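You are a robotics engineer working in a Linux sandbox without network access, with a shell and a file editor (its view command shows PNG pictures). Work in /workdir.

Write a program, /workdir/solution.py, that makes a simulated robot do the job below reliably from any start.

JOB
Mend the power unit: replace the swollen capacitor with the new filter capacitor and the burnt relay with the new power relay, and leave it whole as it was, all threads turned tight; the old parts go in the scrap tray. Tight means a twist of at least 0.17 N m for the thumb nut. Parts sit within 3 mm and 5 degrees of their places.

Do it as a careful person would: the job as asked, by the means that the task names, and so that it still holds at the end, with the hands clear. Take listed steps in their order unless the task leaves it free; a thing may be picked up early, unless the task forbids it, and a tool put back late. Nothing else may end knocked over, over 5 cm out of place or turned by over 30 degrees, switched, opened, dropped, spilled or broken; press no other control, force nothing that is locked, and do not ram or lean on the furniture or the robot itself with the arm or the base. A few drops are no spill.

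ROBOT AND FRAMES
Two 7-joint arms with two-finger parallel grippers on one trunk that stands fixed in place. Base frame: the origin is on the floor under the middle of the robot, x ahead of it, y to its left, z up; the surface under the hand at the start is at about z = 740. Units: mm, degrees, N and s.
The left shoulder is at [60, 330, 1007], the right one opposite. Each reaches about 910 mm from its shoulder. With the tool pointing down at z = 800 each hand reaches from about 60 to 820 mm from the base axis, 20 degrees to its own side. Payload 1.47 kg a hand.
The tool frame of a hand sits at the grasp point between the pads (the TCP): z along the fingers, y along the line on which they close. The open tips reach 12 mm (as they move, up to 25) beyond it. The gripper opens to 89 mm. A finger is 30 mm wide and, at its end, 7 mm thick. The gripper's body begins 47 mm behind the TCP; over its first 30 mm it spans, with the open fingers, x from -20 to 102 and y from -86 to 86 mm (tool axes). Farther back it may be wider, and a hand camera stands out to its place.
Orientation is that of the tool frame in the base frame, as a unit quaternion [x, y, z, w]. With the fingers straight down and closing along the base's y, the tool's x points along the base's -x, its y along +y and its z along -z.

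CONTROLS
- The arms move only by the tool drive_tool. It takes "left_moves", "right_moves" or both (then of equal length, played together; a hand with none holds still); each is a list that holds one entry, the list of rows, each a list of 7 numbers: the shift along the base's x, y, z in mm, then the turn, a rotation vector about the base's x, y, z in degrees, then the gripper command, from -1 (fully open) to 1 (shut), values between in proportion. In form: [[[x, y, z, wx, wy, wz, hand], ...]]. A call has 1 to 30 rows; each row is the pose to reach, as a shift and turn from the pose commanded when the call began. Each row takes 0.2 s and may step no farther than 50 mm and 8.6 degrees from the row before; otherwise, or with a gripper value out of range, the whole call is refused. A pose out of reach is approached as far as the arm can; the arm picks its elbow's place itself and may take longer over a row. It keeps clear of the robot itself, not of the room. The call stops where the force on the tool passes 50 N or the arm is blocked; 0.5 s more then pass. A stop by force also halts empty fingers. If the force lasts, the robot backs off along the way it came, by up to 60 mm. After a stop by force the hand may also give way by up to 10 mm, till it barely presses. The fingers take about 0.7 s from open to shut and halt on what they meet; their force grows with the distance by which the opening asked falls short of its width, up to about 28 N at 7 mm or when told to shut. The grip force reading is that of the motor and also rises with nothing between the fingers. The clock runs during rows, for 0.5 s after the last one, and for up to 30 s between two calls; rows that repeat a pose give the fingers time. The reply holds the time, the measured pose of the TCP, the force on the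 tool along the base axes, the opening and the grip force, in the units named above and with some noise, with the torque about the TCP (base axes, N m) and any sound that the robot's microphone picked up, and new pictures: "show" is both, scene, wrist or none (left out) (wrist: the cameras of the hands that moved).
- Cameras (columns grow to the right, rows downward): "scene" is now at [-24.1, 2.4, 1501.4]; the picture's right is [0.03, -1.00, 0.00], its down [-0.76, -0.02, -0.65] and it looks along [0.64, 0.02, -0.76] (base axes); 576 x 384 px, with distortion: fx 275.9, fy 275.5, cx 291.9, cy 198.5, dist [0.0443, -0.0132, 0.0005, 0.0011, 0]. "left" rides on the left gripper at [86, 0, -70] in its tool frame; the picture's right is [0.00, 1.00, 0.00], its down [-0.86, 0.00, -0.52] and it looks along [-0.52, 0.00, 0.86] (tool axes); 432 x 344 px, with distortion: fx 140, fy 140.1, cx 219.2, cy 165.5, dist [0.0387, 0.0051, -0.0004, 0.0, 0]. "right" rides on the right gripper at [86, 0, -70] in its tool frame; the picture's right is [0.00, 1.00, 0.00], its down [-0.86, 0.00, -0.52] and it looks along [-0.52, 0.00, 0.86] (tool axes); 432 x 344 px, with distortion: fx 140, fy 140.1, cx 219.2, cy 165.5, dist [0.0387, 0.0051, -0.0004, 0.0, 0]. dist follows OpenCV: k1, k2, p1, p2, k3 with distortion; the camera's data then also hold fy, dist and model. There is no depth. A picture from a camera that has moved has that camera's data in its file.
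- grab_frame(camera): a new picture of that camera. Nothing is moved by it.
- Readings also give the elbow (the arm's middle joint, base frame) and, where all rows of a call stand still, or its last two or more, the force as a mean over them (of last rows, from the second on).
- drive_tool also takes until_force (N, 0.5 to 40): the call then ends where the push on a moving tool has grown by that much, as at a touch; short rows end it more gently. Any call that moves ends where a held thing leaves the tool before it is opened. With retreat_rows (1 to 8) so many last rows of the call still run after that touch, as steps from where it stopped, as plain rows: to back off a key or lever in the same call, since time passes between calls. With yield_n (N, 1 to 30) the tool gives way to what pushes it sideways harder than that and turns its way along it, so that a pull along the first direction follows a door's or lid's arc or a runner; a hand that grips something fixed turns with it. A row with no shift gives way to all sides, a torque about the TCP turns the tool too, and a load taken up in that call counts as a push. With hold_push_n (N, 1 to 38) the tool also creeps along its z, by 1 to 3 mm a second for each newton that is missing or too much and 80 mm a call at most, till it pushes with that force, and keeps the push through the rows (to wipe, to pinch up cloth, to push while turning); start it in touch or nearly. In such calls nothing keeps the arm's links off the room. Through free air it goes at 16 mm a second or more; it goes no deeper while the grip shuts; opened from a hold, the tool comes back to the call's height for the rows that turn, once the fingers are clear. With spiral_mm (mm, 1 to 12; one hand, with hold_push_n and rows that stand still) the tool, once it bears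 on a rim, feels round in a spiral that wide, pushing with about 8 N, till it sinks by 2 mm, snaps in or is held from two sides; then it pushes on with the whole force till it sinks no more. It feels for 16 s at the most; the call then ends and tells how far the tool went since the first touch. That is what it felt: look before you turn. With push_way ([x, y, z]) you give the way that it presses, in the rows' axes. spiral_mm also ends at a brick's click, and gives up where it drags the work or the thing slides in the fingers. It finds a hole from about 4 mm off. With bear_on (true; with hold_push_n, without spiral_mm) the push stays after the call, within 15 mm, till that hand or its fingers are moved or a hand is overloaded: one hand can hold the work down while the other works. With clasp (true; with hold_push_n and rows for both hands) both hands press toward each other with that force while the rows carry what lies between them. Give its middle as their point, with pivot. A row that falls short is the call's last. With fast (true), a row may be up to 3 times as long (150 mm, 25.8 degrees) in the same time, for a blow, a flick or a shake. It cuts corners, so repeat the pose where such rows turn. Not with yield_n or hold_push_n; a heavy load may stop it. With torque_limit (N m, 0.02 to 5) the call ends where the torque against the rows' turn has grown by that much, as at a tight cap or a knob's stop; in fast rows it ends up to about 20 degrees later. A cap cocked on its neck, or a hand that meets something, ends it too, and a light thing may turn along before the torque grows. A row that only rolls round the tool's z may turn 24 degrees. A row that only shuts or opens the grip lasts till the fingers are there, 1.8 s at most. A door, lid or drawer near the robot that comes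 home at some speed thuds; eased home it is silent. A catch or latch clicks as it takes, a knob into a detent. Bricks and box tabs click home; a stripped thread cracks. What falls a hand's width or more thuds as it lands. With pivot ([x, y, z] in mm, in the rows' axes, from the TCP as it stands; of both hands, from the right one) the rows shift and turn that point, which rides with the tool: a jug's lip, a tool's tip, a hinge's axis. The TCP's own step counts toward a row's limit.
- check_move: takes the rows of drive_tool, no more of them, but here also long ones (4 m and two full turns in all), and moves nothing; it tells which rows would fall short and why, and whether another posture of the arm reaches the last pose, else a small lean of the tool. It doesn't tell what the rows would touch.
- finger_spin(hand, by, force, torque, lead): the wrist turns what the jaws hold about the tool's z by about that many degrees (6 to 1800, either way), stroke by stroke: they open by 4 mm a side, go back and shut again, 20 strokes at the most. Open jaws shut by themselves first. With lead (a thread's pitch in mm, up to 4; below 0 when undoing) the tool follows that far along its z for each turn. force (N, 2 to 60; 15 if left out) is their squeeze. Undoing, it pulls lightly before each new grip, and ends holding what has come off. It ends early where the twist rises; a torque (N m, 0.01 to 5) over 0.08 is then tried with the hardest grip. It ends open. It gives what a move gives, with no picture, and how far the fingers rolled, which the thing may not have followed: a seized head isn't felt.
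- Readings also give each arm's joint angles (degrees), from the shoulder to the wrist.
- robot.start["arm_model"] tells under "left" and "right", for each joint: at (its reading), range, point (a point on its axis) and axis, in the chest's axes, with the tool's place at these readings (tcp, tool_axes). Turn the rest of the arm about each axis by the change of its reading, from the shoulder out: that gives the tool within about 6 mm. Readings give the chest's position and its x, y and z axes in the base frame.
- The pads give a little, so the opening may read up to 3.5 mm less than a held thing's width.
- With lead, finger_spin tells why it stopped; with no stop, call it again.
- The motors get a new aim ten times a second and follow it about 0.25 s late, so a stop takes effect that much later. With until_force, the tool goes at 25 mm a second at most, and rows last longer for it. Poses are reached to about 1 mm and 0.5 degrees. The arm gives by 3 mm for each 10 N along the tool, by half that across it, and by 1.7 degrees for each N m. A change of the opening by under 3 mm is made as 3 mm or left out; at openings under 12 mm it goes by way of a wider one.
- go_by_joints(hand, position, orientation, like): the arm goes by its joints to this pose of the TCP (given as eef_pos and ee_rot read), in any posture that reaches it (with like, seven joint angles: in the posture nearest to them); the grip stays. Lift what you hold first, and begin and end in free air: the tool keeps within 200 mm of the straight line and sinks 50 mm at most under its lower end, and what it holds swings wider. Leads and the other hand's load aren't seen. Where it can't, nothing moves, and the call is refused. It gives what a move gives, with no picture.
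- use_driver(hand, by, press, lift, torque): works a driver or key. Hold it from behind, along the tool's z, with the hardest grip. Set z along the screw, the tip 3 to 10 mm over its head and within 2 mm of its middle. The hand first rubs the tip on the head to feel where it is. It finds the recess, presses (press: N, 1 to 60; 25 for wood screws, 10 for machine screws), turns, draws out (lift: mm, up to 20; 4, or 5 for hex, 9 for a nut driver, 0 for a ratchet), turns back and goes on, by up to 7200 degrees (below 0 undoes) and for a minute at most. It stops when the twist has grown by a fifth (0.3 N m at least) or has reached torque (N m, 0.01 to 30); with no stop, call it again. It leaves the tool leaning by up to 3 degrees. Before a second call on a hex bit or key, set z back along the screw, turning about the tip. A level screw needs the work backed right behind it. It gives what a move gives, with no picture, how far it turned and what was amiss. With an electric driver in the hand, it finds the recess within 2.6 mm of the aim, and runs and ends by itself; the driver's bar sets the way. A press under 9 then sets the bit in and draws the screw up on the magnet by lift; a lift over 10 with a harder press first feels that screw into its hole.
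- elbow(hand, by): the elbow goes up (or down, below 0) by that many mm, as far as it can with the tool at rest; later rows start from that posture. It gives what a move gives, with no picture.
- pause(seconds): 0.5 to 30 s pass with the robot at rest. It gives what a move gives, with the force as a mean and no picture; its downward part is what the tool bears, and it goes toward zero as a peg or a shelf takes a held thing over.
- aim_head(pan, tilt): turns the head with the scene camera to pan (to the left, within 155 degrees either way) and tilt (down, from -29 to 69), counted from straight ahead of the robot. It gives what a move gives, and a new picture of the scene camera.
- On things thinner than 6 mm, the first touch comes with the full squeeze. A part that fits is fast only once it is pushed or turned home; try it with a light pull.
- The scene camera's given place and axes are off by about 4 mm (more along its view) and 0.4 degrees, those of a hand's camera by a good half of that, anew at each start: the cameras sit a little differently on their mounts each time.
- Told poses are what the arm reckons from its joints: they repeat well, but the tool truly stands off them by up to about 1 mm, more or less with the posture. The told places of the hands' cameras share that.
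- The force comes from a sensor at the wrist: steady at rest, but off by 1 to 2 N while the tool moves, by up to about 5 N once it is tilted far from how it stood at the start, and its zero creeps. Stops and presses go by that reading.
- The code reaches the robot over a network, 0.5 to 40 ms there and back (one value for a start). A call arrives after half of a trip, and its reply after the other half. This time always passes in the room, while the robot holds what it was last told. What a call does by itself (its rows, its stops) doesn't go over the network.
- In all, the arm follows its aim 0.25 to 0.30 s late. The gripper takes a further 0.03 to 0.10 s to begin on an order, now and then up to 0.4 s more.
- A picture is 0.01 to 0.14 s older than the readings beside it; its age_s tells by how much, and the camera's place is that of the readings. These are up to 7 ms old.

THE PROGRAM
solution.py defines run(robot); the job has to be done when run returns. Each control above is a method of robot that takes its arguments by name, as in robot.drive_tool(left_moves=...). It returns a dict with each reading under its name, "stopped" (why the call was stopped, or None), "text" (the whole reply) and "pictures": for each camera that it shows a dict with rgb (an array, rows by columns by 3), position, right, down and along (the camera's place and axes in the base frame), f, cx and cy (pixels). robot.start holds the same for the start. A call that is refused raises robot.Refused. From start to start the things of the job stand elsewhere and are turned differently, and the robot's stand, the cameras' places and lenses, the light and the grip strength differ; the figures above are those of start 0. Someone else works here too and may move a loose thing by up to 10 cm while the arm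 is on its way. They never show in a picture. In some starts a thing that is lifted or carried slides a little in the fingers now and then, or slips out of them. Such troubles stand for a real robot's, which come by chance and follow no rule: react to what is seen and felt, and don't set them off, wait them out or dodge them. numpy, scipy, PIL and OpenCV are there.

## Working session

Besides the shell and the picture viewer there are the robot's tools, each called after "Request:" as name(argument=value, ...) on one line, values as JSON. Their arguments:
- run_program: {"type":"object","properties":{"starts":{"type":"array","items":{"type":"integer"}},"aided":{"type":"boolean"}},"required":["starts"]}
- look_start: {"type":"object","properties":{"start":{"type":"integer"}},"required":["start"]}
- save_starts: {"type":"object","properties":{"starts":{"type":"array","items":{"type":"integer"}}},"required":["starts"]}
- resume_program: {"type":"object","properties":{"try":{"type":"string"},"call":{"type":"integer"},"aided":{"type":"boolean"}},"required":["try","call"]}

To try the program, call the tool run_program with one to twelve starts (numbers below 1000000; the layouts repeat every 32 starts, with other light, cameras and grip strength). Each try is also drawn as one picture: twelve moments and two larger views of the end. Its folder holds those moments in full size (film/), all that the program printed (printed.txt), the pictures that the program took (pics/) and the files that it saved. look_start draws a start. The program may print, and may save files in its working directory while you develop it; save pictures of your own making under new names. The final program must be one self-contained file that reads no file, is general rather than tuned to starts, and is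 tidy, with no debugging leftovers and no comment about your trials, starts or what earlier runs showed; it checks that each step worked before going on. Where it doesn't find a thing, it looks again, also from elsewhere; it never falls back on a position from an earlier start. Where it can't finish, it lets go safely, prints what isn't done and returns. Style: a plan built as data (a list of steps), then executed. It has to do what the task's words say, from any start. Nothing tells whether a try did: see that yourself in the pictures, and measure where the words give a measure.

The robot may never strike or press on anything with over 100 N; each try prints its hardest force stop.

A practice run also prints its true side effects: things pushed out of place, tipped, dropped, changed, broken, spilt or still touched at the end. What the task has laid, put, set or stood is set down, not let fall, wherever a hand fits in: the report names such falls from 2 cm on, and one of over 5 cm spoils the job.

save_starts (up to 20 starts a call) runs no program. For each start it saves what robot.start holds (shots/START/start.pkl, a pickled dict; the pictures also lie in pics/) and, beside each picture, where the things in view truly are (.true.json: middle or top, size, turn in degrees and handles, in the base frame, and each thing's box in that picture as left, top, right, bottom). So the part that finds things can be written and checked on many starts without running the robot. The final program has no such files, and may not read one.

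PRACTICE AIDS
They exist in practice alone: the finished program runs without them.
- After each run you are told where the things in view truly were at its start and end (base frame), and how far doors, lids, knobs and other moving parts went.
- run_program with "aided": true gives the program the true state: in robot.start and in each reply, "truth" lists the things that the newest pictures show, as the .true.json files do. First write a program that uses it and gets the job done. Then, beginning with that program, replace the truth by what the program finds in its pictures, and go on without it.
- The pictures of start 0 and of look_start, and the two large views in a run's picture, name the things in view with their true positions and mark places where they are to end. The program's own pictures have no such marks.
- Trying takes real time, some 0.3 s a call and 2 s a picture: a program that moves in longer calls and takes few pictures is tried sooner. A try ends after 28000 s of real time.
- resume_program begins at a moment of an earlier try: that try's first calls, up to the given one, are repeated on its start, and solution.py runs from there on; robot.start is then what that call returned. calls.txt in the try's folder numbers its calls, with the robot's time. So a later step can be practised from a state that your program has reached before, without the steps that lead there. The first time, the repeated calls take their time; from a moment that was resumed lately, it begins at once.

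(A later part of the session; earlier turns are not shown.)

```bash
cd /workdir; cat dev/src/10_base.py dev/src/20_chain.py dev/src/22_shapes.py dev/src/90_plan.py
```

```text
"""Mend the power unit: swap its capacitor and its relay, then close it up again.

The right hand opens the unit, pulls the old parts and plugs in the new ones.
The new parts lie on their sides, so the left hand lifts each one by its pin end
and offers it to the right hand, which takes it by the head.

Lengths are in mm, angles in degrees, forces in N; poses are 4 x 4 matrices.
"""
import copy
import itertools
from collections import namedtuple

import cv2
import numpy as np
from scipy.spatial.distance import cdist
from scipy.spatial.transform import Rotation as Rot

TABLE = 740.0


class Failed(Exception):
    """A step that can't be finished."""


class Slipped(Exception):
    """An attempt that went wrong in a way that a fresh attempt may mend."""


# ---------------------------------------------------------------- poses

def shift(x=0.0, y=0.0, z=0.0):
    pose = np.eye(4)
    pose[:3, 3] = x, y, z
    return pose


def turn(x=0.0, y=0.0, z=0.0):
    pose = np.eye(4)
    pose[:3, :3] = cv2.Rodrigues(np.radians([x, y, z]))[0]
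    return pose


def inv(pose):
    return np.linalg.inv(pose)


def carry(pose, points):
    return np.asarray(points, float) @ pose[:3, :3].T + pose[:3, 3]


def rotvec(pose):
    return Rot.from_matrix(pose[:3, :3]).as_rotvec(degrees=True)


def heading(vector):
    return float(np.degrees(np.arctan2(vector[1], vector[0])))


def wrap(angle, period=360.0):
    return (angle + period / 2) % period - period / 2


def unit_vector(vector):
    vector = np.asarray(vector, float)
    return vector / np.maximum(np.linalg.norm(vector, axis=-1, keepdims=True), 1e-9)


def flat(x, y, z=TABLE, yaw=0.0):
    """The pose of a level thing."""
    return shift(x, y, z) @ turn(z=yaw)


FINGERS_DOWN = turn(y=180)


def over(x, y, z, yaw=0.0):
    """A tool pose with the fingers down; at yaw 0 the camera is on the robot's side."""
    return flat(x, y, z, yaw) @ FINGERS_DOWN


def raised(pose, by):
    return shift(z=by) @ pose


def at_height(pose, z):
    return raised(pose, z - pose[2, 3])


def apart(first, second):
    return float(np.linalg.norm((first - second)[:3, 3]))


def aligning(start, end):
    """The least turn that takes one direction into another."""
    axis = np.cross(start, end)
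    return turn(*unit_vector(axis) * np.degrees(np.arctan2(np.linalg.norm(axis), np.dot(start, end))))


UP = np.array([0.0, 0.0, 1.0])
LEVEL = np.eye(4)
Box = namedtuple("Box", "pose half")


def box(pose, x, y, z):
    """The box that spans these ranges in the frame of the pose."""
    low, high = np.array([x, y, z], float).T
    return Box(pose @ shift(*(low + high) / 2), (high - low) / 2)


def distance_to(boxes, points):
    """The signed distance from each point to the nearest of the boxes."""
    nearest = np.full(points.shape[:-1], 1e4)
    for pose, half in boxes:
        beyond = np.abs((points - pose[:3, 3]) @ pose[:3, :3]) - half
        gap = np.linalg.norm(np.maximum(beyond, 0), axis=-1) + np.minimum(beyond.max(-1), 0)
        nearest = np.minimum(nearest, gap)
    return nearest


# ---------------------------------------------------------------- arm geometry

OPEN = 89.0
FINGER_HALF = 15.0
LINKS = 10


def tip_reach(width):
    """How far the fingertips stand beyond the TCP at this opening."""
    return float(np.interp(width, [0, 22, 36, 45, 60, 75, 89], [24.6, 25.4, 24.7, 23.7, 21.1, 17.2, 12.3]))


def hand_balls(width):
    """Balls (x, y, z, radius) in the tool frame that cover the fingers, the body and the camera."""
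    tip, half = tip_reach(width), width / 2
    balls = [(0, 0, -140, 48), (-36, 0, -100, 27), (86, 0, -70, 26), (50, 0, -100, 24)]
    for side in (-1, 1):
        balls += [(x, side * (half + 4), tip - back, 4.5) for x in (-11, 0, 11) for back in (4.5, 12, 20, 28, 36)]
        balls += [(x, side * (half + 8), tip - back, 5.5) for x in (-5, 5) for back in (19, 28, 36)]
        balls += [(0, side * (half + 10), tip - 46, 14), (0, side * (half + 24), tip - 63, 19),
                  (0, side * 24, -80, 33), (0, side * 20, -112, 38)]
    return np.array(balls, float)


class Chain:
    """The joints of one arm. Its methods take many postures at once, one to a row."""

    def __init__(self, start, side):
        model = start["arm_model"][side]
        chest = np.eye(4)
        chest[:3, :3], chest[:3, 3] = np.array(start["chest axes"]).T, start["chest position"]
        self.zero = np.array(model["at"])
        self.low, self.high = np.array(model["range"]).T
        self.points = carry(chest, model["point"])
        self.axes = unit_vector(model["axis"]) @ chest[:3, :3].T
        self.tool = np.eye(4)
        self.tool[:3, :3] = Rot.from_matrix(np.array(model["tool_axes"]).T).as_matrix()
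        self.tool[:3, 3] = model["tcp"]
        self.tool = chest @ self.tool
        self.cross = np.array([np.cross(np.eye(3), axis) for axis in self.axes])

    def forward(self, postures):
        """The tool poses, and the points and axes of the joints."""
        angles = np.radians(np.atleast_2d(postures) - self.zero)[..., None, None]
        turns = np.eye(3) + np.sin(angles) * self.cross + (1 - np.cos(angles)) * (self.cross @ self.cross)
        links = np.tile(np.eye(4), turns.shape[:2] + (1, 1))
        links[..., :3, :3] = turns
        links[..., :3, 3] = self.points - np.einsum("njab,jb->nja", turns, self.points)
        for joint in range(1, 7):
            links[:, joint] = links[:, joint - 1] @ links[:, joint]
        points = np.einsum("njab,jb->nja", links[..., :3, :3], self.points) + links[..., :3, 3]
        axes = np.einsum("njab,jb->nja", links[..., :3, :3], self.axes)
        return links[:, 6] @ self.tool, points, axes

    def _toward(self, postures, pose, damping):
        """The least change of the joints that leads toward the pose, and how far off the tool is."""
        tools, points, axes = self.forward(postures)
        lever = 200.0
        jacobian = np.concatenate([np.cross(axes, tools[:, None, :3, 3] - points), lever * axes], -1)
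        off = np.c_[pose[..., :3, 3] - tools[:, :3, 3],
                    lever * Rot.from_matrix(pose[..., :3, :3] @ tools[:, :3, :3].transpose(0, 2, 1)).as_rotvec()]
        normal = jacobian.transpose(0, 2, 1) @ jacobian + damping ** 2 * np.eye(6)
        change = (jacobian @ np.linalg.solve(normal, off[..., None]))[..., 0]
        return np.degrees(change), np.linalg.norm(off, axis=1)

    def postures(self, pose, near):
        """A spread of postures that reach the pose, with the elbow above the wrist's line and the forearm not turned over."""
        bearing = heading(pose[:3, 3] - self.points[0]) * np.sign(self.axes[0, 2])
        found = np.array([near] + [[bearing - 0.6 * swivel, 35, swivel, 90, wrist, 70, near[6]]
                                   for swivel in range(-120, 121, 15) for wrist in (-70, 0, 70)], float)
        for _ in range(28):
            change, off = self._toward(found, pose, 8.0)
            found += change * np.minimum(1, 25 / (np.abs(change).max(1, keepdims=True) + 1e-9))
        found = wrap(found)
        return found[(off < 0.5) & (self.play(found) > 3) & (np.abs(found[:, 4]) < 125)]

    def follow(self, postures, poses):
        """The postures that the controller passes while the tool moves through these poses."""
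        postures, path = np.atleast_2d(postures).astype(float), []
        for pose in poses:
            for _ in range(2):
                change, off = self._toward(postures, pose, 2.0)
                postures = postures + np.clip(change, -15, 15)
            path.append(np.where(off[:, None] < 3, postures, self.high))
        return np.stack(path, 1)

    def play(self, postures):
        """How far the joint nearest to its end is from that end."""
        return np.minimum(postures - self.low, self.high - postures).min(-1)

    def balls(self, postures, hand):
        """The middles and radii of balls that cover the arm: LINKS of them, then the given ones of the hand."""
        tools, points, axes = self.forward(postures)
        shoulder, elbow, wrist, flange = points[:, 0], points[:, 3], points[:, 5], points[:, 6]
        forearm = axes[:, 4] * np.sign(np.sum(axes[:, 4] * (wrist - elbow), 1, keepdims=True))
        links = [((shoulder + elbow) / 2, 68), (elbow - 20 * axes[:, 3], 55), (elbow + 68 * axes[:, 3], 58),
                 (wrist - 325 * forearm + 30 * axes[:, 3], 55), (wrist - 220 * forearm, 55),
                 (wrist - 140 * forearm, 52), (wrist - 25 * forearm + 50 * axes[:, 5], 48),
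                 (wrist - 25 * forearm - 50 * axes[:, 5], 48), (flange - 110 * tools[:, :3, 2], 55),
                 (flange - 40 * tools[:, :3, 2], 50)]
        held = hand[:, :3] @ tools[:, :3, :3].transpose(0, 2, 1) + tools[:, None, :3, 3]
        middles = np.concatenate([np.stack([middle for middle, _ in links], 1), held], 1)
        return middles, np.r_[[radius for _, radius in links], hand[:, 3]]


def poses_between(first, last, step=15.0, angle=6.0, least=1):
    """Poses along the straight way from one pose to another, without the first."""
    way, spin = last[:3, 3] - first[:3, 3], rotvec(last @ inv(first))
    count = max(least, int(np.ceil(max(np.linalg.norm(way) / step, np.linalg.norm(spin) / angle) - 1e-6)))
    poses = []
    for share in np.arange(1, count + 1) / count:
        pose = turn(*spin * share) @ first
        pose[:3, 3] = first[:3, 3] + way * share
        poses.append(pose)
    return poses


# ---------------------------------------------------------------- shapes

class Shape:
    """What a camera sees of a thing.

    edges: rows of (point, direction, normal of one face, normal of the other face, way to the redder side).
    spots: rows of (point, normal times area), each with the name of its colour.
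    solids: boxes that hide what lies behind them.
    """

    def __init__(self, edges, spots, colours, solids=()):
        self.edges, self.spots = np.reshape(edges, (-1, 5, 3)), np.reshape(spots, (-1, 2, 3))
        self.colours, self.solids = np.array(colours, str), list(solids)

    def __add__(self, other):
        return Shape(np.vstack([self.edges, other.edges]), np.vstack([self.spots, other.spots]),
                     np.r_[self.colours, other.colours], self.solids + other.solids)

    def placed(self, pose):
        edges, spots = self.edges @ pose[:3, :3].T, self.spots @ pose[:3, :3].T
        edges[:, 0] += pose[:3, 3]
        spots[:, 0] += pose[:3, 3]
        return Shape(edges, spots, self.colours, [Box(pose @ place, half) for place, half in self.solids])

    def edges_only(self):
        return Shape(self.edges, [], [])

    @property
    def middle(self):
        return self.edges[:, 0].mean(0)


NOTHING = Shape([], [], [])
# Whether a colour is redder (1) or bluer (-1) than what usually lies beside it.
WARMTH = {"blue": -1, "slate": -1, "orange": 1, "red": 1, "yellow": 1, "brass": 1, "cream": 1, "silver": 1}


def rectangle(x, y):
    return np.array([[x[0], y[0]], [x[1], y[0]], [x[1], y[1]], [x[0], y[1]]], float)


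def square(half):
    return rectangle((-half, half), (-half, half))


def circle(radius, count=36):
    angles = np.linspace(0, 2 * np.pi, count, endpoint=False)
    return radius * np.c_[np.cos(angles), np.sin(angles)]


def shares(length, step):
    count = max(1, round(length / step))
    return (np.arange(count) + 0.5) / count


def line(start, end, normal, other=(0, 0, 0), step=2.5, warm=(0, 0, 0)):
    """An edge between faces with these normals; with one normal, a border painted on that face."""
    start, way = np.array(start, float), np.subtract(end, start)
    return Shape([[start + share * way, unit_vector(way), normal, other, warm]
                  for share in shares(np.linalg.norm(way), step)], [], [])


def face(outline, z, colour, up=1.0, step=2.5):
    """The spots of a level face."""
    low, size = outline.min(0), np.ptp(outline, axis=0)
    grid = [low + size * (a, b) for a in shares(size[0], step) for b in shares(size[1], step)]
    spots = [[(*point, z), (0, 0, up * size.prod() / len(grid))] for point in grid
             if colour and cv2.pointPolygonTest(outline.astype(np.float32), tuple(point), False) > 0]
    return Shape([], spots, [colour] * len(spots))


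def patch(outline, z, colour, step=2.5):
    """A level patch of colour with its border."""
    borders = (line((*a, z), (*b, z), UP, step=step, warm=WARMTH.get(colour, 0) * np.cross(UP, (*b - a, 0)))
               for a, b in zip(outline, np.roll(outline, -1, 0)))
    return sum(borders, face(outline, z, colour, step=1.5 * step))


def prism(outline, z, side=None, top=None, bottom=None, step=2.5, rims=(0, 1)):
    """An upright solid with these colours; rims tells which of the lower and the upper rim show as edges."""
    shape = face(outline, z[1], top, 1.0, 1.5 * step) + face(outline, z[0], bottom, -1.0, 1.5 * step)
    ends, cold = np.roll(outline, -1, 0), -WARMTH.get(side, 0)
    normals = unit_vector(np.c_[(ends - outline)[:, ::-1] * (1, -1), np.zeros(len(ends))])
    for a, b, normal, before in zip(outline, ends, normals, np.roll(normals, 1, 0)):
        shape += line((*a, z[0]), (*a, z[1]), normal, before, step, cold * (normal + before))
        for rim in rims:
            lid = (2 * rim - 1) * UP
            shape += line((*a, z[rim]), (*b, z[rim]), normal, lid, step, cold * (normal + lid))
        wide, high = np.linalg.norm(b - a), z[1] - z[0]
        grid = [(*(a + (b - a) * s), z[0] + high * t) for s in shares(wide, 2 * step) for t in shares(high, 2 * step)]
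        if side:
            shape += Shape([], [[point, normal * wide * high / len(grid)] for point in grid], [side] * len(grid))
    return shape


def solid(x, y, z):
    return Shape([], [], [], [box(np.eye(4), x, y, z)])


def corners(of):
    signs = np.array([[x, y, z] for x in (-1, 1) for y in (-1, 1) for z in (-1, 1)])
    return carry(of.pose, signs * of.half)


def hidden(points, eye, boxes):
    """Which points lie behind one of the boxes."""
    behind = np.zeros(len(points), bool)
    for pose, half in boxes:
        start = (eye - pose[:3, 3]) @ pose[:3, :3]
        way = (points - eye) @ pose[:3, :3] + 1e-9
        cuts = np.stack([(0.6 - half - start) / way, (half - 0.6 - start) / way])
        behind |= np.maximum(cuts.min(0).max(1), 0) < np.minimum(cuts.max(0).min(1), 1)
    return behind


# ---------------------------------------------------------------- the steps of the job

def survey(rig):
    """Find the table, then the unit and all that stands round it."""
    arms = (rig.left, rig.right)
    if not rig.table:
        rig.table = find_table([arm.view_of(rig.robot.start["pictures"][arm.side]) for arm in arms])
    for nudge in (shift(z=-40), shift(x=60), shift(x=-120)):
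        if not rig.table:
            rig.right.go(nudge @ rig.right.aim)
            rig.table = find_table([arm.look() for arm in arms])
    if not rig.table:
        raise Failed("the table is nowhere to be seen")
    needed = [thing for thing in rig.things if not thing.fitted]
    for views in rig.overviews():
        for thing in needed:
            if thing.pose is None and (thing is rig.unit or rig.unit.pose is not None):
                rig.spot(thing, views)
        if all(thing.pose is not None for thing in needed if thing is not rig.poster):
            return
    raise Failed("not to be seen: " + ", ".join(thing.name for thing in needed if thing.pose is None))


def take_off(rig, arm, piece):
    """Take the nut or the guard off the unit, and stand it on the table."""
    rig.find(piece)
    if piece.holder or distance_to(rig.unit.boxes(), corners(piece.boxes()[0])).min() < 15:
        fetch(rig, arm, piece)
        lay_aside(rig, arm, *(((95, -45), (0, 180)) if piece.is_round else ((85, -150), (0, -45, -90, 45))))


def pull(rig, arm, part):
    """Pull an old part from its socket."""
    if part.fitted:
        take_out(rig, arm, part)


def tray_has_gained(rig, arm):
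    """Look into the tray, and tell whether there is more scrap in it than at the last look."""
    view, points = rig.inspect(arm, rig.tray, 150), grid((-60, 61), (-45, 46), 18, 3)
    if not view:
        raise Slipped("the scrap tray is out of reach")
    scrap = points[view.shows("brown", carry(rig.tray.pose, points)) > 0.3]
    if len(scrap) < len(rig.scrap) + 30:
        return False
    rig.scrap = scrap
    return True


def spot_in_tray(rig, arm):
    """The pose in which the held part would rest in the tray, as far from other scrap as the hand has room."""
    part, tray, boxes = arm.held, rig.tray.pose, rig.room() + rig.obstacles(floor=-5)
    spots = grid((-40, 41), (-20, 21), 0, 10).reshape(-1, 3)
    room = np.linalg.norm(spots[:, None, :2] - rig.scrap[:, :2], axis=-1)
    room = np.sort(np.c_[room, np.full((len(spots), 4), 45)], 1)[:, 3]
    along = wrap(heading(tray[:3, 0]) - heading(-arm.pose[:3, 0]), 180)
    for spot in spots[np.argsort(0.2 * np.linalg.norm(spots, axis=1) - room)]:
        for yaw in (along, wrap(along + 90, 180)):
            pose = part.resting(*carry(tray, spot)[:2], TABLE + TRAY_FLOOR, yaw)
            way = [raised(pose, up) @ inv(part.grip) for up in (70, 0)]
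            if arm.hand_gap(way, boxes, part.width + 16) > -2 and arm.reaches(*way):
                return pose
    raise Slipped("there is no free spot in the scrap tray")


def discard(rig, arm, part):
    """Set an old part down on a free spot in the tray."""
    if part.pose is None and tray_has_gained(rig, arm):
        return
    fetch(rig, arm, part)
    approach(rig, arm, rig.tray, lambda: spot_in_tray(rig, arm) @ inv(part.grip), 30)
    set_down(rig, arm, spot_in_tray(rig, arm))
    part.seen = None
    if not tray_has_gained(rig, arm):
        raise Slipped(f"the {part.name} isn't in the scrap tray")


def renew(rig, arm, part):
    """Plug a new part into its socket."""
    fetch(rig, arm.other, part)
    if part.holder is not arm:
        hand_over(rig, part)
    plug(rig, part)


def put_back(rig, arm, guard):
    """Put the guard back over the parts."""
    fetch(rig, arm, guard)
    cover(rig, guard)


def screw_on(rig, arm, nut):
    """Start the nut on its stud and turn it tight."""
    fetch(rig, arm, nut)
    nut.grip = nut.grip @ turn(z=heading(nut.grip[1, :3]) - 90)
    thread_on_stud(Seating(rig, nut), 2.2)
    centred = nut.pose @ nut.head_grasp()
    nut.holder, nut.fitted, arm.held = None, True, None
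    if np.linalg.norm((centred - arm.pose)[:2, 3]) > 2:
        arm.open(nut.width + 10)
        arm.go(centred, step=5)
    tighten(arm, nut)
    arm.go(at_height(arm.aim, HOVER), step=15)


def stand_clear(rig):
    for arm in (rig.right, rig.left):
        rig.park(arm)


# The steps after a vital one can't be taken unless it has worked.
Step = namedtuple("Step", "what action hand piece vital", defaults=[None, None, True])
PLAN = [
    Step("find the unit, the tray and the new parts", survey),
    Step("take the thumb nut off", take_off, "left", "thumb nut"),
    Step("take the guard off", take_off, "left", "guard"),
    Step("pull the swollen capacitor", pull, "right", "swollen capacitor"),
    Step("put the swollen capacitor in the scrap tray", discard, "right", "swollen capacitor", vital=False),
    Step("plug in the filter capacitor", renew, "right", "filter capacitor"),
    Step("pull the burnt relay", pull, "right", "burnt relay"),
    Step("put the burnt relay in the scrap tray", discard, "right", "burnt relay", vital=False),
    Step("plug in the power relay", renew, "right", "power relay"),
    Step("put the guard back", put_back, "left", "guard"),
    Step("screw the thumb nut tight", screw_on, "left", "thumb nut"),
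    Step("take the hands clear", stand_clear),
]
ATTEMPTS = 6


def carry_out(rig, step):
    """Do a step. Each attempt goes on from what the one before has left."""
    arguments = (getattr(rig, step.hand), rig.pieces[step.piece]) if step.piece else ()
    for _ in range(ATTEMPTS):
        try:
            return step.action(rig, *arguments)
        except Slipped as trouble:
            print(f"{step.what}: {trouble}")
            for arm in (rig.right, rig.left):
                withdraw(arm)
    raise Failed(f"{ATTEMPTS} attempts went wrong")


def let_go_safely(rig):
    """Set down whatever the hands hold, on a free spot or else right where they are, and take them away."""
    for arm, last_resort in itertools.product((rig.right, rig.left), (False, False, True)):
        try:
            withdraw(arm)
            if arm.held and last_resort:
                arm.feel(at_height(arm.aim, TABLE), force=3)
                arm.open(arm.width + 16)
                withdraw(arm)
            elif arm.held:
                lay_aside(rig, arm)
            rig.park(arm)
        except (Slipped, Failed) as trouble:
            print(f"clearing the {arm.side} hand: {trouble}")


def run(robot):
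    rig, undone = Rig(robot), list(PLAN)
    for step in PLAN:
        try:
            carry_out(rig, step)
            undone.remove(step)
        except Failed as trouble:
            print(f"Can't {step.what}: {trouble}.")
            if rig.table:
                let_go_safely(rig)
            if step.vital:
                break
    print("Not done: " + "; ".join(step.what for step in undone) if undone else "The power unit is mended.")
```

```bash
cd /workdir; cat dev/src/25_view.py dev/src/27_things.py
```

```text
# ---------------------------------------------------------------- pictures

NOMINAL_MOUNT = shift(86, 0, -70) @ turn(y=-31.12) @ turn(z=90)

# Hue (middle, half width), and the ranges of saturation and of brightness against the picture's highlights.
COLOURS = {
    "table": ((195, 30), (0.04, 0.24), (0.6, 9)),
    "slate": ((215, 14), (0.20, 0.60), (0.12, 0.85)),
    "blue": ((228, 12), (0.33, 9), (0.10, 9)),
    "orange": ((22, 14), (0.26, 9), (0.06, 9)),
    "red": ((0, 10), (0.45, 9), (0.22, 9)),
    "yellow": ((51, 11), (0.30, 9), (0.40, 9)),
    "brass": ((42, 12), (0.30, 9), (0.22, 9)),
    "brown": ((33, 22), (0.13, 0.68), (-9, 0.8)),
    "grey": ((0, 999), (-9, 0.2), (0.2, 0.78)),
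    "silver": ((0, 999), (-9, 0.28), (0.25, 9)),
    "white": ((0, 999), (-9, 0.055), (0.85, 9)),
    "black": ((0, 999), (-9, 9), (-9, 0.28)),
}
# How much a match proves, for colours that the surroundings have as well.
PROOF = {"silver": 0.05, "black": 0.6}


def ramp(value, width):
    return np.clip(0.5 + value / width, 0, 1)


class View:
    """A hand camera's picture and the camera's pose (x right, y down, z along the view)."""

    def __init__(self, picture, tool, width, mount):
        rgb = np.asarray(picture["rgb"], np.float32)
        body = rgb[-34:, 170:270].mean((0, 1))
        rgb = rgb * (body.mean() / body)
        self.rgb = rgb / np.percentile(rgb[:260].max(-1), 88)
        self.lens = np.array([[picture["f"], 0, picture["cx"] - 0.5],
                              [0, picture.get("fy", picture["f"]), picture["cy"] - 0.5], [0, 0, 1]])
        self.dist = np.array(picture.get("dist", np.zeros(5)), float)
        self.tool, self.width, self.pose = tool, width, tool @ mount
        self.eye = self.pose[:3, 3]
        self.hsv = cv2.cvtColor(cv2.GaussianBlur(self.rgb, (0, 0), 0.7), cv2.COLOR_RGB2HSV)
        self.clear = np.zeros(rgb.shape[:2], np.float32)
        self.clear[2:-2, 2:-2] = 1
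        self.maps = {}

    def pixels(self, points):
        """Where points of the base frame show in the picture."""
        local = (np.asarray(points, float) - self.eye) @ self.pose[:3, :3]
        x, y = np.moveaxis(np.clip(local[..., :2] / np.maximum(local[..., 2:], 1e-3), -3, 3), -1, 0)
        k1, k2, p1, p2, k3 = self.dist
        r2 = x * x + y * y
        scale = 1 + np.minimum(r2, 4) * (k1 + np.minimum(r2, 4) * (k2 + k3 * np.minimum(r2, 4)))
        bent = np.stack([x * scale + 2 * p1 * x * y + p2 * (r2 + 2 * x * x),
                         y * scale + p1 * (r2 + 2 * y * y) + 2 * p2 * x * y], -1)
        return bent * self.lens.diagonal()[:2] + self.lens[:2, 2]

    def on_level(self, pixels, z):
        """The points at height z that show at these pixels."""
        pixels = np.asarray(pixels, float)
        straight = cv2.undistortPoints(pixels.reshape(-1, 1, 2), self.lens, self.dist).reshape(pixels.shape)
        rays = np.concatenate([straight, np.ones_like(straight[..., :1])], -1) @ self.pose[:3, :3].T
        return self.eye + rays * (z - self.eye[2]) / np.minimum(rays[..., 2:], -1e-3)

    def without(self, hulls):
        """A copy in which whatever lies in line with each of these sets of corners counts as hidden."""
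        view = copy.copy(self)
        view.clear, view.maps = self.clear.copy(), {}
        for points in hulls:
            hull = cv2.convexHull(np.round(self.pixels(points)).astype(np.int32))
            cv2.fillConvexPoly(view.clear, hull, 0)
            cv2.polylines(view.clear, [hull], True, 0, 2)
        return view

    def without_hand(self):
        tip, half = tip_reach(self.width), self.width / 2
        pad = [(0, 0), (7.5, 0), (12, 14), (0, 46), (15, 46)]
        link = [(2, 34), (20, 34), (2, 66), (86 - half, tip + 62)]
        hulls = [[(x, side * (half + out), tip - back) for out, back in outline for x in (-FINGER_HALF, FINGER_HALF)]
                 for outline in (pad, link) for side in (-1, 1)]
        hulls.append([(x, y, -57) for x in (0, 53) for y in (-60, 60)])
        return self.without([carry(self.tool, hull) for hull in hulls])

    def colour(self, name):
        """For each pixel up to 1 where it has that colour, less than 0 where it hasn't, and 0 where it is hidden."""
        if name.startswith("not "):
            return 0.4 * self.clear - self.colour(name[4:])
        if name not in self.maps:
            (hue, hues), (pale, rich), (dim, bright) = COLOURS[name]
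            h, s, v = np.moveaxis(self.hsv, -1, 0)
            match = (ramp(hues - np.abs(wrap(h - hue)), 6) * ramp(s - pale, 0.04 + 0.15 * max(pale, 0))
                     * ramp(rich - s, 0.08) * ramp(v - dim, 0.1) * ramp(bright - v, 0.12))
            self.maps[name] = (((0.6 + PROOF.get(name, 1)) * match - 0.6) * self.clear).astype(np.float32)
        return self.maps[name]

    def outlines(self):
        """A map of twice the size that peaks on edges, faint or strong, and tells which way they run."""
        if "outlines" not in self.maps:
            large = cv2.resize(self.rgb, None, fx=2, fy=2, interpolation=cv2.INTER_CUBIC)
            light = cv2.GaussianBlur(np.maximum(large, 0.01) ** 1.5, (0, 0), 1.0)
            dx, dy = (cv2.Sobel(light, -1, *order, scale=0.25) for order in ((1, 0), (0, 1)))
            xx, yy, xy = (dx * dx).sum(-1), (dy * dy).sum(-1), (dx * dy).sum(-1)
            around = cv2.GaussianBlur(xx + yy, (0, 0), 3.0) + 0.001 * light.mean(-1) ** (2 / 3)
            self.maps["outlines"] = np.dstack([xx - yy, 2 * xy]) / around[..., None]
        return self.maps["outlines"]

    @staticmethod
    def read(image, pixels, method=cv2.INTER_LINEAR):
        """The image's values at pixels given as a table of rows and columns."""
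        return cv2.remap(image, pixels.astype(np.float32), None, method, borderMode=cv2.BORDER_CONSTANT)

    def shows(self, name, points):
        """The colour's agreement at points of the base frame, given as a table of rows and columns."""
        return self.read(self.colour(name), self.pixels(points))


# ---------------------------------------------------------------- fitting shapes to pictures

def nudged(pose, pivot, axes, nudges):
    """The pose after each row of nudges: a shift along the axes and a turn about them at the pivot."""
    nudges, pivot, axes = np.atleast_2d(nudges), carry(pose, pivot), axes[:3, :3]
    turns = Rot.from_rotvec(nudges[:, 3:] @ axes.T, degrees=True).as_matrix()
    poses = np.tile(np.eye(4), (len(nudges), 1, 1))
    poses[:, :3, :3] = turns @ pose[:3, :3]
    poses[:, :3, 3] = pivot + nudges[:, :3] @ axes.T + turns @ (pose[:3, 3] - pivot)
    return poses


def likeness(shape, poses, views):
    """How well the shape's colours agree with the pictures at each pose, from -1 to 1."""
    poses = np.reshape(poses, (-1, 4, 4))
    turns = poses[:, :3, :3].transpose(0, 2, 1)
    points, normals = shape.spots[:, 0] @ turns + poses[:, None, :3, 3], shape.spots[:, 1] @ turns
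    score, total = np.zeros(len(poses)), np.zeros(len(poses))
    for view in views:
        toward = view.eye - points
        areas = np.maximum(np.sum(normals * toward, -1), 0) / np.sum(toward * toward, -1) ** 1.5
        pixels = view.pixels(points)
        for name in np.unique(shape.colours):
            chosen = shape.colours == name
            score += np.sum(areas[:, chosen] * view.read(view.colour(name), pixels[:, chosen]), 1)
        total += np.sum(areas * (0.4 + 0.6 * view.read(view.clear, pixels)), 1)
    return score / max(total.max(), 1e-9)


def seek(shape, pose, views, spread, axes=LEVEL, rounds=9, count=140):
    """Search round a pose for the one where the colours agree best. Gives it and its likeness."""
    random, spread = np.random.default_rng(1), np.array(spread, float)
    middle, reach = np.zeros(6), spread
    for _ in range(rounds):
        nudges = np.vstack([middle, middle + reach * random.normal(size=(count, 6))])
        far = np.sum((nudges / np.maximum(spread, 1e-9)) ** 2, 1)
        scores = likeness(shape, nudged(pose, shape.middle, axes, nudges), views) - 0.002 * far
        best = nudges[np.argsort(-scores)[:count // 12]]
        middle, reach = best[:count // 30].mean(0), 0.3 * reach + 0.8 * best.std(0)
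    found = nudged(pose, shape.middle, axes, middle)[0]
    return found, likeness(shape, found, views)[0]


def edges_in_sight(shape, pose, view):
    """The shape's outlines, creases and painted borders that face the camera."""
    eye = carry(inv(pose), view.eye)
    points, _, first, second, _ = np.moveaxis(shape.edges, 1, 0)
    facing = np.array([np.sum(normal * unit_vector(eye - points), 1) for normal in (first, second)])
    crease = (np.sum(first * second, 1) < 0.7) & (facing.min(0) > 0.2)
    return shape.edges[(((facing[0] > 0) ^ (facing[1] > 0)) | crease) & ~hidden(points, eye, shape.solids)]


def trace(shape, pose, views, spread, axes=LEVEL):
    """Search round a pose for the one whose edges the pictures show best. It must fit clearly better to lie far off.

    Colours play no part, as a glossy thing takes on those of its surroundings when seen from close by.
    """
    random, spread, sights = np.random.default_rng(1), np.array(spread, float), []
    for view in views:
        points, ways = np.moveaxis(edges_in_sight(shape, pose, view)[:, :2], 1, 0)
        x, y = (view.pixels(carry(pose, points + ways)) - view.pixels(carry(pose, points))).T
        lengths = np.hypot(x, y) + 1e-6
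        sights.append((view, points, np.c_[y * y - x * x, -2 * x * y] / lengths[:, None] / lengths.sum()))
    nudges = random.normal(size=(1500, 6)) * random.uniform(0.1, 1.5, (1500, 1))
    for jitter in 0.25 * 0.65 ** np.arange(7):
        poses = nudged(pose, shape.middle, axes, nudges * spread)
        scores = -0.03 * np.sum(np.log1p((4 * nudges) ** 2) + 0.3 * nudges ** 2, 1)
        for view, points, weights in sights:
            pixels = view.pixels(points @ poses[:, :3, :3].transpose(0, 2, 1) + poses[:, None, :3, 3])
            scores += np.einsum("nec,ec->n", view.read(view.outlines(), 2 * pixels + 0.5), weights)
        best = nudges[np.argsort(-scores)[:40]]
        one, other = best[random.integers(40, size=(2, 400))]
        nudges = np.vstack([best, np.repeat(best, 10, 0) + 0.5 * (one - other) * (jitter < 0.15)
                            + jitter * random.normal(size=(400, 6)) * random.uniform(size=(400, 1))])
    return poses[scores.argmax()]


# Blur spreads the bright side of an edge into the dark one, by up to so many pixels.
GLARE = 0.8


def edge_offsets(shape, pose, view, reach):
    """The shape's points on edges in sight, their normals in the picture, and where the picture has an edge."""
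    edges = edges_in_sight(shape, pose, view)
    pixels = view.pixels(carry(pose, edges[:, 0]))
    shown = view.read(view.clear, pixels[None])[0] > 0.9 if len(edges) else []
    (points, ways, _, _, warm), pixels = np.moveaxis(edges[shown], 1, 0), pixels[shown]
    if not len(points):
        return points, pixels, np.zeros(0), np.zeros(0)
    along = unit_vector(view.pixels(carry(pose, points + 0.5 * ways)) - pixels)
    across = along[:, ::-1] * (1, -1)
    sense = np.sign(np.sum((view.pixels(carry(pose, points + 0.5 * unit_vector(warm))) - pixels) * across, 1))
    steps = np.arange(-reach - 1, reach + 1.01, 0.5)
    scan = pixels[:, None] + steps[:, None] * across[:, None]
    profile = sum(view.read(view.rgb, scan + side * along[:, None], cv2.INTER_CUBIC) for side in (-1, 0, 1)) / 3
    profile = cv2.GaussianBlur(profile, (5, 1), 1.0, borderType=cv2.BORDER_REPLICATE)
    slope = np.linalg.norm(profile[:, 2:] - profile[:, :-2], axis=-1)
    warmth = (profile[..., 0] - profile[..., 2]) / (np.abs(profile[..., 0] + profile[..., 2]) + 0.08)
    before, here, after = slope[:, :-2], slope[:, 1:-1], slope[:, 2:]
    peaks = here * (here >= before) * (here > after)
    peaks *= ramp(sense[:, None] * (warmth[:, 4:] - warmth[:, :-4]) + 0.015, 0.06)
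    rows, best = np.arange(len(points)), np.argmax(peaks * np.exp(-(steps[2:-2] / reach) ** 2), 1)
    bend = np.minimum(before + after - 2 * here, -1e-6)[rows, best]
    offsets = steps[2:-2][best] + np.clip(0.25 * (before - after)[rows, best] / bend, -0.25, 0.25)
    one, other = np.maximum([profile[rows, best].sum(1), profile[rows, best + 4].sum(1)], 0.01)
    offsets -= GLARE * (one - other) / (one + other)
    return points, across, offsets, peaks[rows, best] ** 2 / (peaks[rows, best] ** 2 + 0.04 ** 2)


def snap(shape, pose, views, spread, axes=LEVEL, reaches=(3, 3, 2, 2, 1.5, 1.5, 1.5)):
    """Move a nearly right pose till the shape's edges lie on the pictures'. Gives it and the share that do."""
    nudge, share = np.zeros(6), 0.0
    prior = 1 / np.maximum(spread, 1e-3) ** 2
    for reach in reaches:
        poses = nudged(pose, shape.middle, axes, nudge + np.vstack([np.zeros(6), 0.01 * np.eye(6)]))
        rows = []
        for view in views:
            points, across, offsets, trust = edge_offsets(shape, poses[0], view, reach)
            pixels = view.pixels([carry(each, points) for each in poses])
            rows.append(np.c_[np.sum((pixels[1:] - pixels[0]) * across, -1).T / 0.01, offsets, trust])
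        rows = np.vstack(rows)
        slopes, offsets, trust, step = rows[:, :6], rows[:, 6], rows[:, 7], np.zeros(6)
        for scale in (0.6 * reach, 0.35 * reach, 0.3 * reach):
            weights = trust / (1 + ((offsets - slopes @ step) / scale) ** 2) ** 2
            step = np.linalg.solve(slopes.T * weights @ slopes + np.diag(prior),
                                   slopes.T @ (weights * offsets) - prior * nudge)
        nudge += step
        share = np.sum(trust * (np.abs(offsets - slopes @ step) < 0.75)) / max(len(trust), 20)
    return nudged(pose, shape.middle, axes, nudge)[0], share


def find_mount(picture, width):
    """How a hand's camera truly sits, from where its own fingers show in a picture."""
    view, pads = View(picture, np.eye(4), width, NOMINAL_MOUNT), pad_shape(width)
    rough, _ = seek(pads, np.eye(4), [view], (2, 2, 1, 0, 0, 0), NOMINAL_MOUNT)
    fine, share = snap(pads, rough, [view], (3, 3, 4, 0, 0, 0), NOMINAL_MOUNT, (4, 3, 3, 2, 2, 1.5, 1.5))
    return inv(fine) @ NOMINAL_MOUNT, share


def grid(x, y, z, step):
    """A table of level points that covers these ranges."""
    return np.stack(np.broadcast_arrays(np.arange(*x, step)[:, None], np.arange(*y, step), z), -1)


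def find_table(views):
    """The ranges of x and y that the table's top covers, or None."""
    points = grid((150, 1100), (-700, 900), TABLE, 5)
    top = np.max([view.shows("table", points) for view in views], 0) > 0.3
    _, labels, sizes, _ = cv2.connectedComponentsWithStats(cv2.morphologyEx(
        top.astype(np.uint8), cv2.MORPH_OPEN, np.ones((5, 5))))
    if len(sizes) < 2 or sizes[1:, cv2.CC_STAT_AREA].max() < 3000:
        return None
    x, y, _ = points[labels == 1 + sizes[1:, cv2.CC_STAT_AREA].argmax()].T
    return tuple(np.percentile(x, [0.3, 99.7])), tuple(np.percentile(y, [0.3, 99.7]))


def search(thing, rests, views, x, y, level):
    """Look for a thing that rests within these ranges. Gives the few poses where its colours agree best."""
    shape, step, tried, found = thing.shape, thing.size / 5, [], []
    for rest in rests:
        anchor = carry(rest, shape.spots[shape.colours == thing.colour, 0].mean(0))
        cells = grid(x, y, level + anchor[2], step)
        if not cells.size:
            break
        cells = cells[np.max([view.shows(thing.colour, cells) for view in views], 0) > 0.05]
        turned = np.array([turn(z=yaw) @ shift(*-anchor) @ rest for yaw in thing.yaws])
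        tried += [shift(*cell) @ turned for cell in cells[::1 + len(cells) // 300]]
    if not tried:
        return found
    tried = np.concatenate(tried)
    scores = likeness(shape, tried, views)
    while len(found) < 6 and scores.max() > 0:
        pose = tried[scores.argmax()]
        found.append(seek(shape, pose, views, (0.6 * step, 0.6 * step, 0, 0, 0, 9), rounds=6, count=90)[0])
        alike = np.einsum("nab,ab->n", tried[:, :3, :3], pose[:3, :3]) > 2.4
        scores[alike & (np.linalg.norm((tried - pose)[:, :3, 3], axis=1) < thing.size)] = -1
    return found


# ---------------------------------------------------------------- the things of the job

def pad_shape(width):
    """The outlines of the finger pads in the tool frame; they tell how the camera sits on its mount."""
    pads = NOTHING
    for side in (-1, 1):
        outline = (line((15, 1.5 * side, -1), (15, 5 * side, -1), (1, 0, 0), step=0.6)
                   + line((15, 7.85 * side, -3), (15, 7.85 * side, -11), (1, 0, 0), step=1.6)
                   + line((15, 8.8 * side, -18), (15, 8.8 * side, -32), (1, 0, 0), step=2)
                   + line((11, 0.45 * side, 0), (-10, 0.45 * side, 0), (0, -side, 0), step=2)
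                   + line((-14.9, 0, -4), (-14.9, 0, -34), (0, -side, 0), step=2)
                   + face(rectangle((-15, 15), (-40, 0)), 0, "black", side).placed(turn(x=90))
                   + face(rectangle((0, 40), sorted((0, 8 * side))), 15, "black").placed(turn(y=90)))
        pads += outline.placed(shift(0, side * width / 2, tip_reach(width)))
    return pads


# The unit's frame lies on the table under its middle, with y toward the transformer.
STUD = shift(0, -48, 0)
BASE_TOP, SOCKET_TOP, STUD_TOP = 27.0, 36.8, 90.0
SOCKETS = (patch(square(13.8), SOCKET_TOP, "cream", 1.5).placed(STUD @ shift(x=-31))
           + patch(rectangle((-11.9, 11.9), (-14.8, 14.8)), SOCKET_TOP, "cream", 1.5).placed(STUD @ shift(x=31)))
SOCKET_BLOCKS = [box(STUD @ shift(x=x), (-14, 14), (-15, 15), (BASE_TOP, SOCKET_TOP)) for x in (-31, 31)]
PEGS = sum((patch(square(2.8), 31, "black", 1.5).placed(STUD @ shift(x, y)) for x in (-52, 52) for y in (-22.3, 22.3)),
           NOTHING)
UNIT = (prism(rectangle((-66.7, 66.7), (-94.7, 94.7)), (3, BASE_TOP), "slate", step=4).edges_only()
        + face(rectangle((-37, 66), (-16, 10)), BASE_TOP, "slate", step=8)
        + face(rectangle((-66, -38), (-16, 7)), BASE_TOP, "slate", step=8)
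        + face(rectangle((40, 66), (10, 94)), BASE_TOP, "slate", step=8)
        + face(rectangle((-66, 66), (-94, -79)), BASE_TOP, "slate", step=8)
        + face(rectangle((-66, 66), (84, 94)), BASE_TOP, "slate", step=8)
        + patch(rectangle((-58, -40), (11, 81)), BASE_TOP, "yellow", 4)
        + patch(rectangle((-10, 10), (22, 76)), 81, None, 5)
        + face(rectangle((-30, -17), (31, 65)), 74, "brass", step=5) + (SOCKETS + PEGS).edges_only()
        + solid((-67, 67), (-95, 95), (3, BASE_TOP)) + solid((-15, 15), (17, 80), (BASE_TOP, 81))
        + solid((-33, 33), (28, 68), (BASE_TOP + 8, 74)) + solid((-3, 3), (-3, 3), (BASE_TOP, STUD_TOP)).placed(STUD))

# A part's frame lies under the middle of its body, with z from the pins to the head and the key mark toward -y.
CAPACITOR = sum((line((3 * side, -14.6, 4), (3 * side, -14.6, 33), (0.17 * side, -1, 0), warm=(-side, 0, 0))
                 for side in (-1, 1)),
                prism(circle(14.75), (0.6, 35.3), "blue", None, "blue") + patch(circle(12.4, 24), 35.3, "silver"))
CAPACITOR.colours = np.where((CAPACITOR.spots[:, 0, 1] < -14.4) & (CAPACITOR.spots[:, 0, 2] > 3), "silver",
                             CAPACITOR.colours)
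RELAY = sum((line((12.8, -12, 3.6), (12.8, 12, 3.6), (1, 0, 0), warm=UP).placed(turn(z=angle))
             for angle in (0, 90, 180, 270)),
            prism(square(12.55), (3.6, 29.3), "orange", "orange", rims=(1,))
            + prism(square(12.55), (0, 3.6), "black", None, "black", rims=(0,)))
OLD_CAPACITOR = prism(circle(14.75), (0.6, 35.3), "brown", "brown", "brown")
OLD_RELAY = prism(square(12.55), (0, 29.3), "brown", "brown", "black")
NUT = prism(circle(11, 28), (4, 13), "brass", "brass", "brass", step=2) + patch(circle(3.2, 10), 13, None, 2)
VENTS = [side * x for side in (-1, 1) for x in (20, 27, 34, 41, 48)]
GUARD = sum((patch(rectangle((x - 1.5, x + 1.5), (-17.5, 17.5)), 56, None, 6) for x in VENTS),
            prism(rectangle((-58, 58), (-28, 28)), (0, 56), "grey", "grey", step=4, rims=(1,)))
TRAY_FLOOR = 4.0
TRAY = sum((solid((-65, 65), sorted((46 * side, 50 * side)), (0, 22))
            + solid(sorted((61 * side, 65 * side)), (-50, 50), (0, 22)) for side in (-1, 1)),
           prism(rectangle((-63, 63), (-48, 48)), (0, 22), "red", "red", step=7, rims=(1,))
           + solid((-65, 65), (-50, 50), (0, TRAY_FLOOR)))
POSTER_LEAN = turn(y=-60)
POSTER = ((patch(rectangle((0, 297), (-210, 210)), 0, None, 12)
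           + face(rectangle((0, 60), (-210, 210)), 0, "not table", step=14)
           + solid((0, 297), (-210, 210), (-40, 0))).placed(POSTER_LEAN)
          + face(rectangle((-36, 0), (-250, 250)), 0, "table", step=14)
          + face(rectangle((0, 45), (210, 270)), 0, "table", step=10)
          + face(rectangle((0, 45), (-270, -210)), 0, "table", step=10))
PINS = 8.0
OFFER_HOLD = 10.5
LEAN = 25.0


class Thing:
    """A thing on the table: how it looks, the room that it takes, and where it was last seen."""

    def __init__(self, name, shape, colour, size, bounds=None, yaws=range(0, 360, 15)):
        self.name, self.shape, self.colour, self.size = name, shape, colour, size
        self.bounds, self.rests, self.yaws = bounds or shape.solids, [LEVEL], yaws
        self.seen, self.recalled, self.holder, self.fitted, self.fell = None, None, None, False, False

    @property
    def pose(self):
        return self.seen

    @property
    def middle(self):
        return carry(self.pose, self.bounds[0].pose[:3, 3])

    def boxes(self, frame=LEVEL):
        return [] if self.pose is None else [Box(frame @ self.pose @ pose, half) for pose, half in self.bounds]

    def look_alikes(self, pose):
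        """This pose, and others that may be taken for it."""
        return [pose]


class Piece(Thing):
    """A thing that belongs on the unit, at its home. It is either fitted there, held, or lies loose.

    It is picked up for one of three purposes: to use it, to move it elsewhere, or to tip it onto a better face.
    """

    def __init__(self, name, shape, colour, extent, unit, home, fitted, depth, pins=0.0, is_round=False):
        x, y, z = extent
        super().__init__(name, shape, colour, y, [box(LEVEL, (-x / 2, x / 2), (-y / 2, y / 2), (0, z))])
        self.unit, self.home, self.fitted, self.is_new = unit, STUD @ home, fitted, not fitted
        self.width, self.length, self.depth, self.pins, self.is_round = y, z, depth, pins, is_round
        self.grip, self.purpose, self.up, self.close_views = None, None, UP, []
        self.rests = [shift(z=pins), shift(z=z) @ turn(y=180), shift(z=y / 2) @ turn(x=-90)]
        if x != y:
            self.rests.append(shift(z=x / 2) @ turn(y=90))

    @property
    def pose(self):
        if self.holder:
            return self.holder.pose @ self.grip
        return self.place if self.fitted else self.seen

    @property
    def place(self):
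        return None if self.unit.pose is None else self.unit.pose @ self.home

    @property
    def top(self):
        return self.face_toward(self.pose[2, :3])

    def look_alikes(self, pose):
        middle = self.bounds[0].pose
        flipped = pose @ middle @ turn(y=180) @ inv(middle)
        return [pose, raised(flipped, -self.pins * round(pose[2, 2]))]

    def face_toward(self, direction):
        """The normal, in its own frame, of the part of its surface that faces most in this direction."""
        if abs(unit_vector(direction)[2]) > 0.7:
            return np.sign(direction[2]) * UP
        angle = heading(direction)
        return turn(z=angle if self.is_round else 90 * round(angle / 90))[:3, 0]

    def span(self, normal):
        """How far it is from that face to the opposite one."""
        return self.width if self.is_round and abs(normal[2]) < 0.1 else 2 * np.abs(normal) @ self.bounds[0].half

    def tips_left(self, top):
        """How often it has to be tipped before it can be used, if this face is up."""
        if self.pins:
            return int(self.is_new and abs(top[2]) > 0.5)
        return 0 if top[2] > 0.5 else 1 if abs(top[2]) < 0.5 and (self.is_round or abs(top[0]) > 0.5) else 2

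    def tipped(self, tool):
        """The face that is up once it has been tipped by a hand that takes it at this slanting pose."""
        toward = -tool[:3, 2] @ self.pose[:3, :3]
        return self.face_toward(toward - toward @ self.top * self.top)

    def head_grasp(self, depth=None):
        """The tool pose, in its own frame, at which the fingertips reach this far down from its head.

        The hand that takes a plug-in part leans toward the robot, as it can't reach the sockets otherwise.
        """
        head = shift(z=self.length - (self.depth if depth is None else depth))
        if self.pins:
            head = head @ shift(x=-6) @ turn(y=-LEAN) @ shift(x=FINGER_HALF) @ turn(z=180)
        return head @ FINGERS_DOWN @ shift(z=-tip_reach(self.width))

    def resting(self, x, y, level, yaw):
        """The pose in which it would rest at this spot once set down, turned by yaw about the vertical."""
        pose = turn(z=yaw) @ aligning(self.pose[:3, :3] @ self.up, UP) @ self.pose
        high = self.span(self.up) / 2 + self.pins * (self.up[2] > 0.5)
        return shift(*(x, y, level + high) - carry(pose, self.bounds[0].pose[:3, 3])) @ pose

    def grasps(self, purpose):
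        """Tool poses that take it from above, each with how awkward it is.

        A new part is taken by its pin end for use, with the pins toward the camera, so that its head stands out.
        """
        top, pose = self.top, self.pose @ self.bounds[0].pose
        if purpose != "move" and (purpose == "tip") != bool(self.tips_left(top)):
            return
        lies, high = abs(top[2]) < 0.5, self.span(top)
        ahead = -UP if lies else np.array([-1.0, 0, 0])
        axes = np.eye(4)
        axes[:3, :3] = np.array([ahead, np.cross(top, ahead), top]).T
        yaws = [yaw for yaw in range(0, 360, 30 if self.is_round and not lies else 90)
                if abs(self.span((axes @ turn(z=yaw))[:3, 1]) - self.width) < 1]
        alongs, pitches = (0, 7, -7), (0, 15, -15, 30, -30, 45, -45)
        rolls = (0, 12, -12, 24, -24, 36, -36) if lies and self.is_round else (0, 8, -8, 16, -16)
        if purpose == "tip":
            pitches = (45, -45)
        elif purpose == "use" and self.is_new:
            alongs, yaws, pitches = (self.length / 2 - OFFER_HOLD + FINGER_HALF,), (0,), (0, 12, 22)
        elif purpose == "use" and not self.pins:
            alongs = pitches = rolls = (0,)
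        depth = min(26, high - (3 if self.pins else 1.5)) - high / 2
        for yaw, along, pitch, roll in itertools.product(yaws, alongs, pitches, rolls):
            dip = FINGER_HALF * np.sin(np.radians(abs(pitch))) + np.sin(np.radians(abs(roll))) * self.width / 4
            tool = (pose @ axes @ turn(z=yaw) @ shift(x=along) @ turn(x=roll) @ turn(y=pitch) @ turn(x=180)
                    @ shift(z=max(depth - dip, 1) - tip_reach(self.width)))
            backward = purpose == "use" and not (self.pins or self.is_round) and yaw > 0
            if purpose != "tip" or self.tips_left(self.tipped(tool)) < self.tips_left(top):
                yield 2 * abs(along) + abs(pitch) + abs(roll) * (1 if self.is_round else 3) + 20 * backward, tool


def read_stripe(view, pose):
    """The turn about a capacitor's axis that brings its frame's -y to the pale stripe, or None."""
    angles = np.arange(-180.0, 180.0, 2.0)
    outward = np.c_[np.sin(np.radians(angles)), -np.cos(np.radians(angles)), 0 * angles]
    points = carry(pose, 15 * outward[:, None] + np.arange(13.0, 33.0)[:, None] * UP)
    facing = np.sum(outward @ pose[:3, :3].T * unit_vector(view.eye - points[:, 0]), 1)
    pixels = view.pixels(points)
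    red, _, blue = np.moveaxis(view.read(view.rgb, pixels), -1, 0)
    pale = np.percentile(np.clip(red / np.maximum(blue, 0.05), 0, 1), 30, axis=1)
    shown = (view.read(view.clear, pixels).mean(1) > 0.7) & (facing > 0.25)

    def round_about(values, steps):
        return np.array([np.roll(values, step) for step in steps])

    flanks = np.maximum(round_about(pale, (9, 10, 11)).mean(0), round_about(pale, (-9, -10, -11)).mean(0))
    contrast = (round_about(pale, range(-5, 6)).mean(0) - flanks) * round_about(shown, range(-11, 12)).all(0)
    return angles[contrast.argmax()] if contrast.max() > 0.2 else None


def read_label(view, pose):
    """The turn about a relay's axis that brings its frame's -y to the bar beside the print on its head, or None."""
    if unit_vector(view.eye - pose[:3, 3]) @ pose[:3, 2] < 0.5:
        return None
    x, y, _ = np.moveaxis(grid((-12, 12.1), (-12.5, 12.6), 0, 0.5), -1, 0)
    bar = (np.abs(y + 10.6) < 0.8) & (np.abs(x) < 10)
    lines = (np.abs(np.abs(x + 1.1) - 3.7) < 1.7) & (np.abs(y - 0.5) < 8.5)
    label, matches = (1.5 * bar + lines).astype(np.float32), []
    for angle in (0, 90, 180, 270):
        pixels = view.pixels(carry(pose @ turn(z=angle), grid((-15, 15.1), (-15, 15.1), 29.6, 0.5)))
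        red, green, blue = np.moveaxis(view.read(view.rgb, pixels, cv2.INTER_CUBIC), -1, 0)
        paint = np.clip(2.5 * (red - blue), 0, np.maximum(red, 0))
        closed = cv2.morphologyEx(np.pad(paint, 8), cv2.MORPH_CLOSE, np.ones((9, 9)))[8:-8, 8:-8]
        ink = (closed - paint) / (closed + 0.1)
        matches.append(cv2.matchTemplate(np.sqrt(ink), label, cv2.TM_CCOEFF_NORMED).max())
    second, first = np.sort(matches)[-2:]
    return 90.0 * np.argmax(matches) if first > max(second + 0.12, 0.5) else None
```

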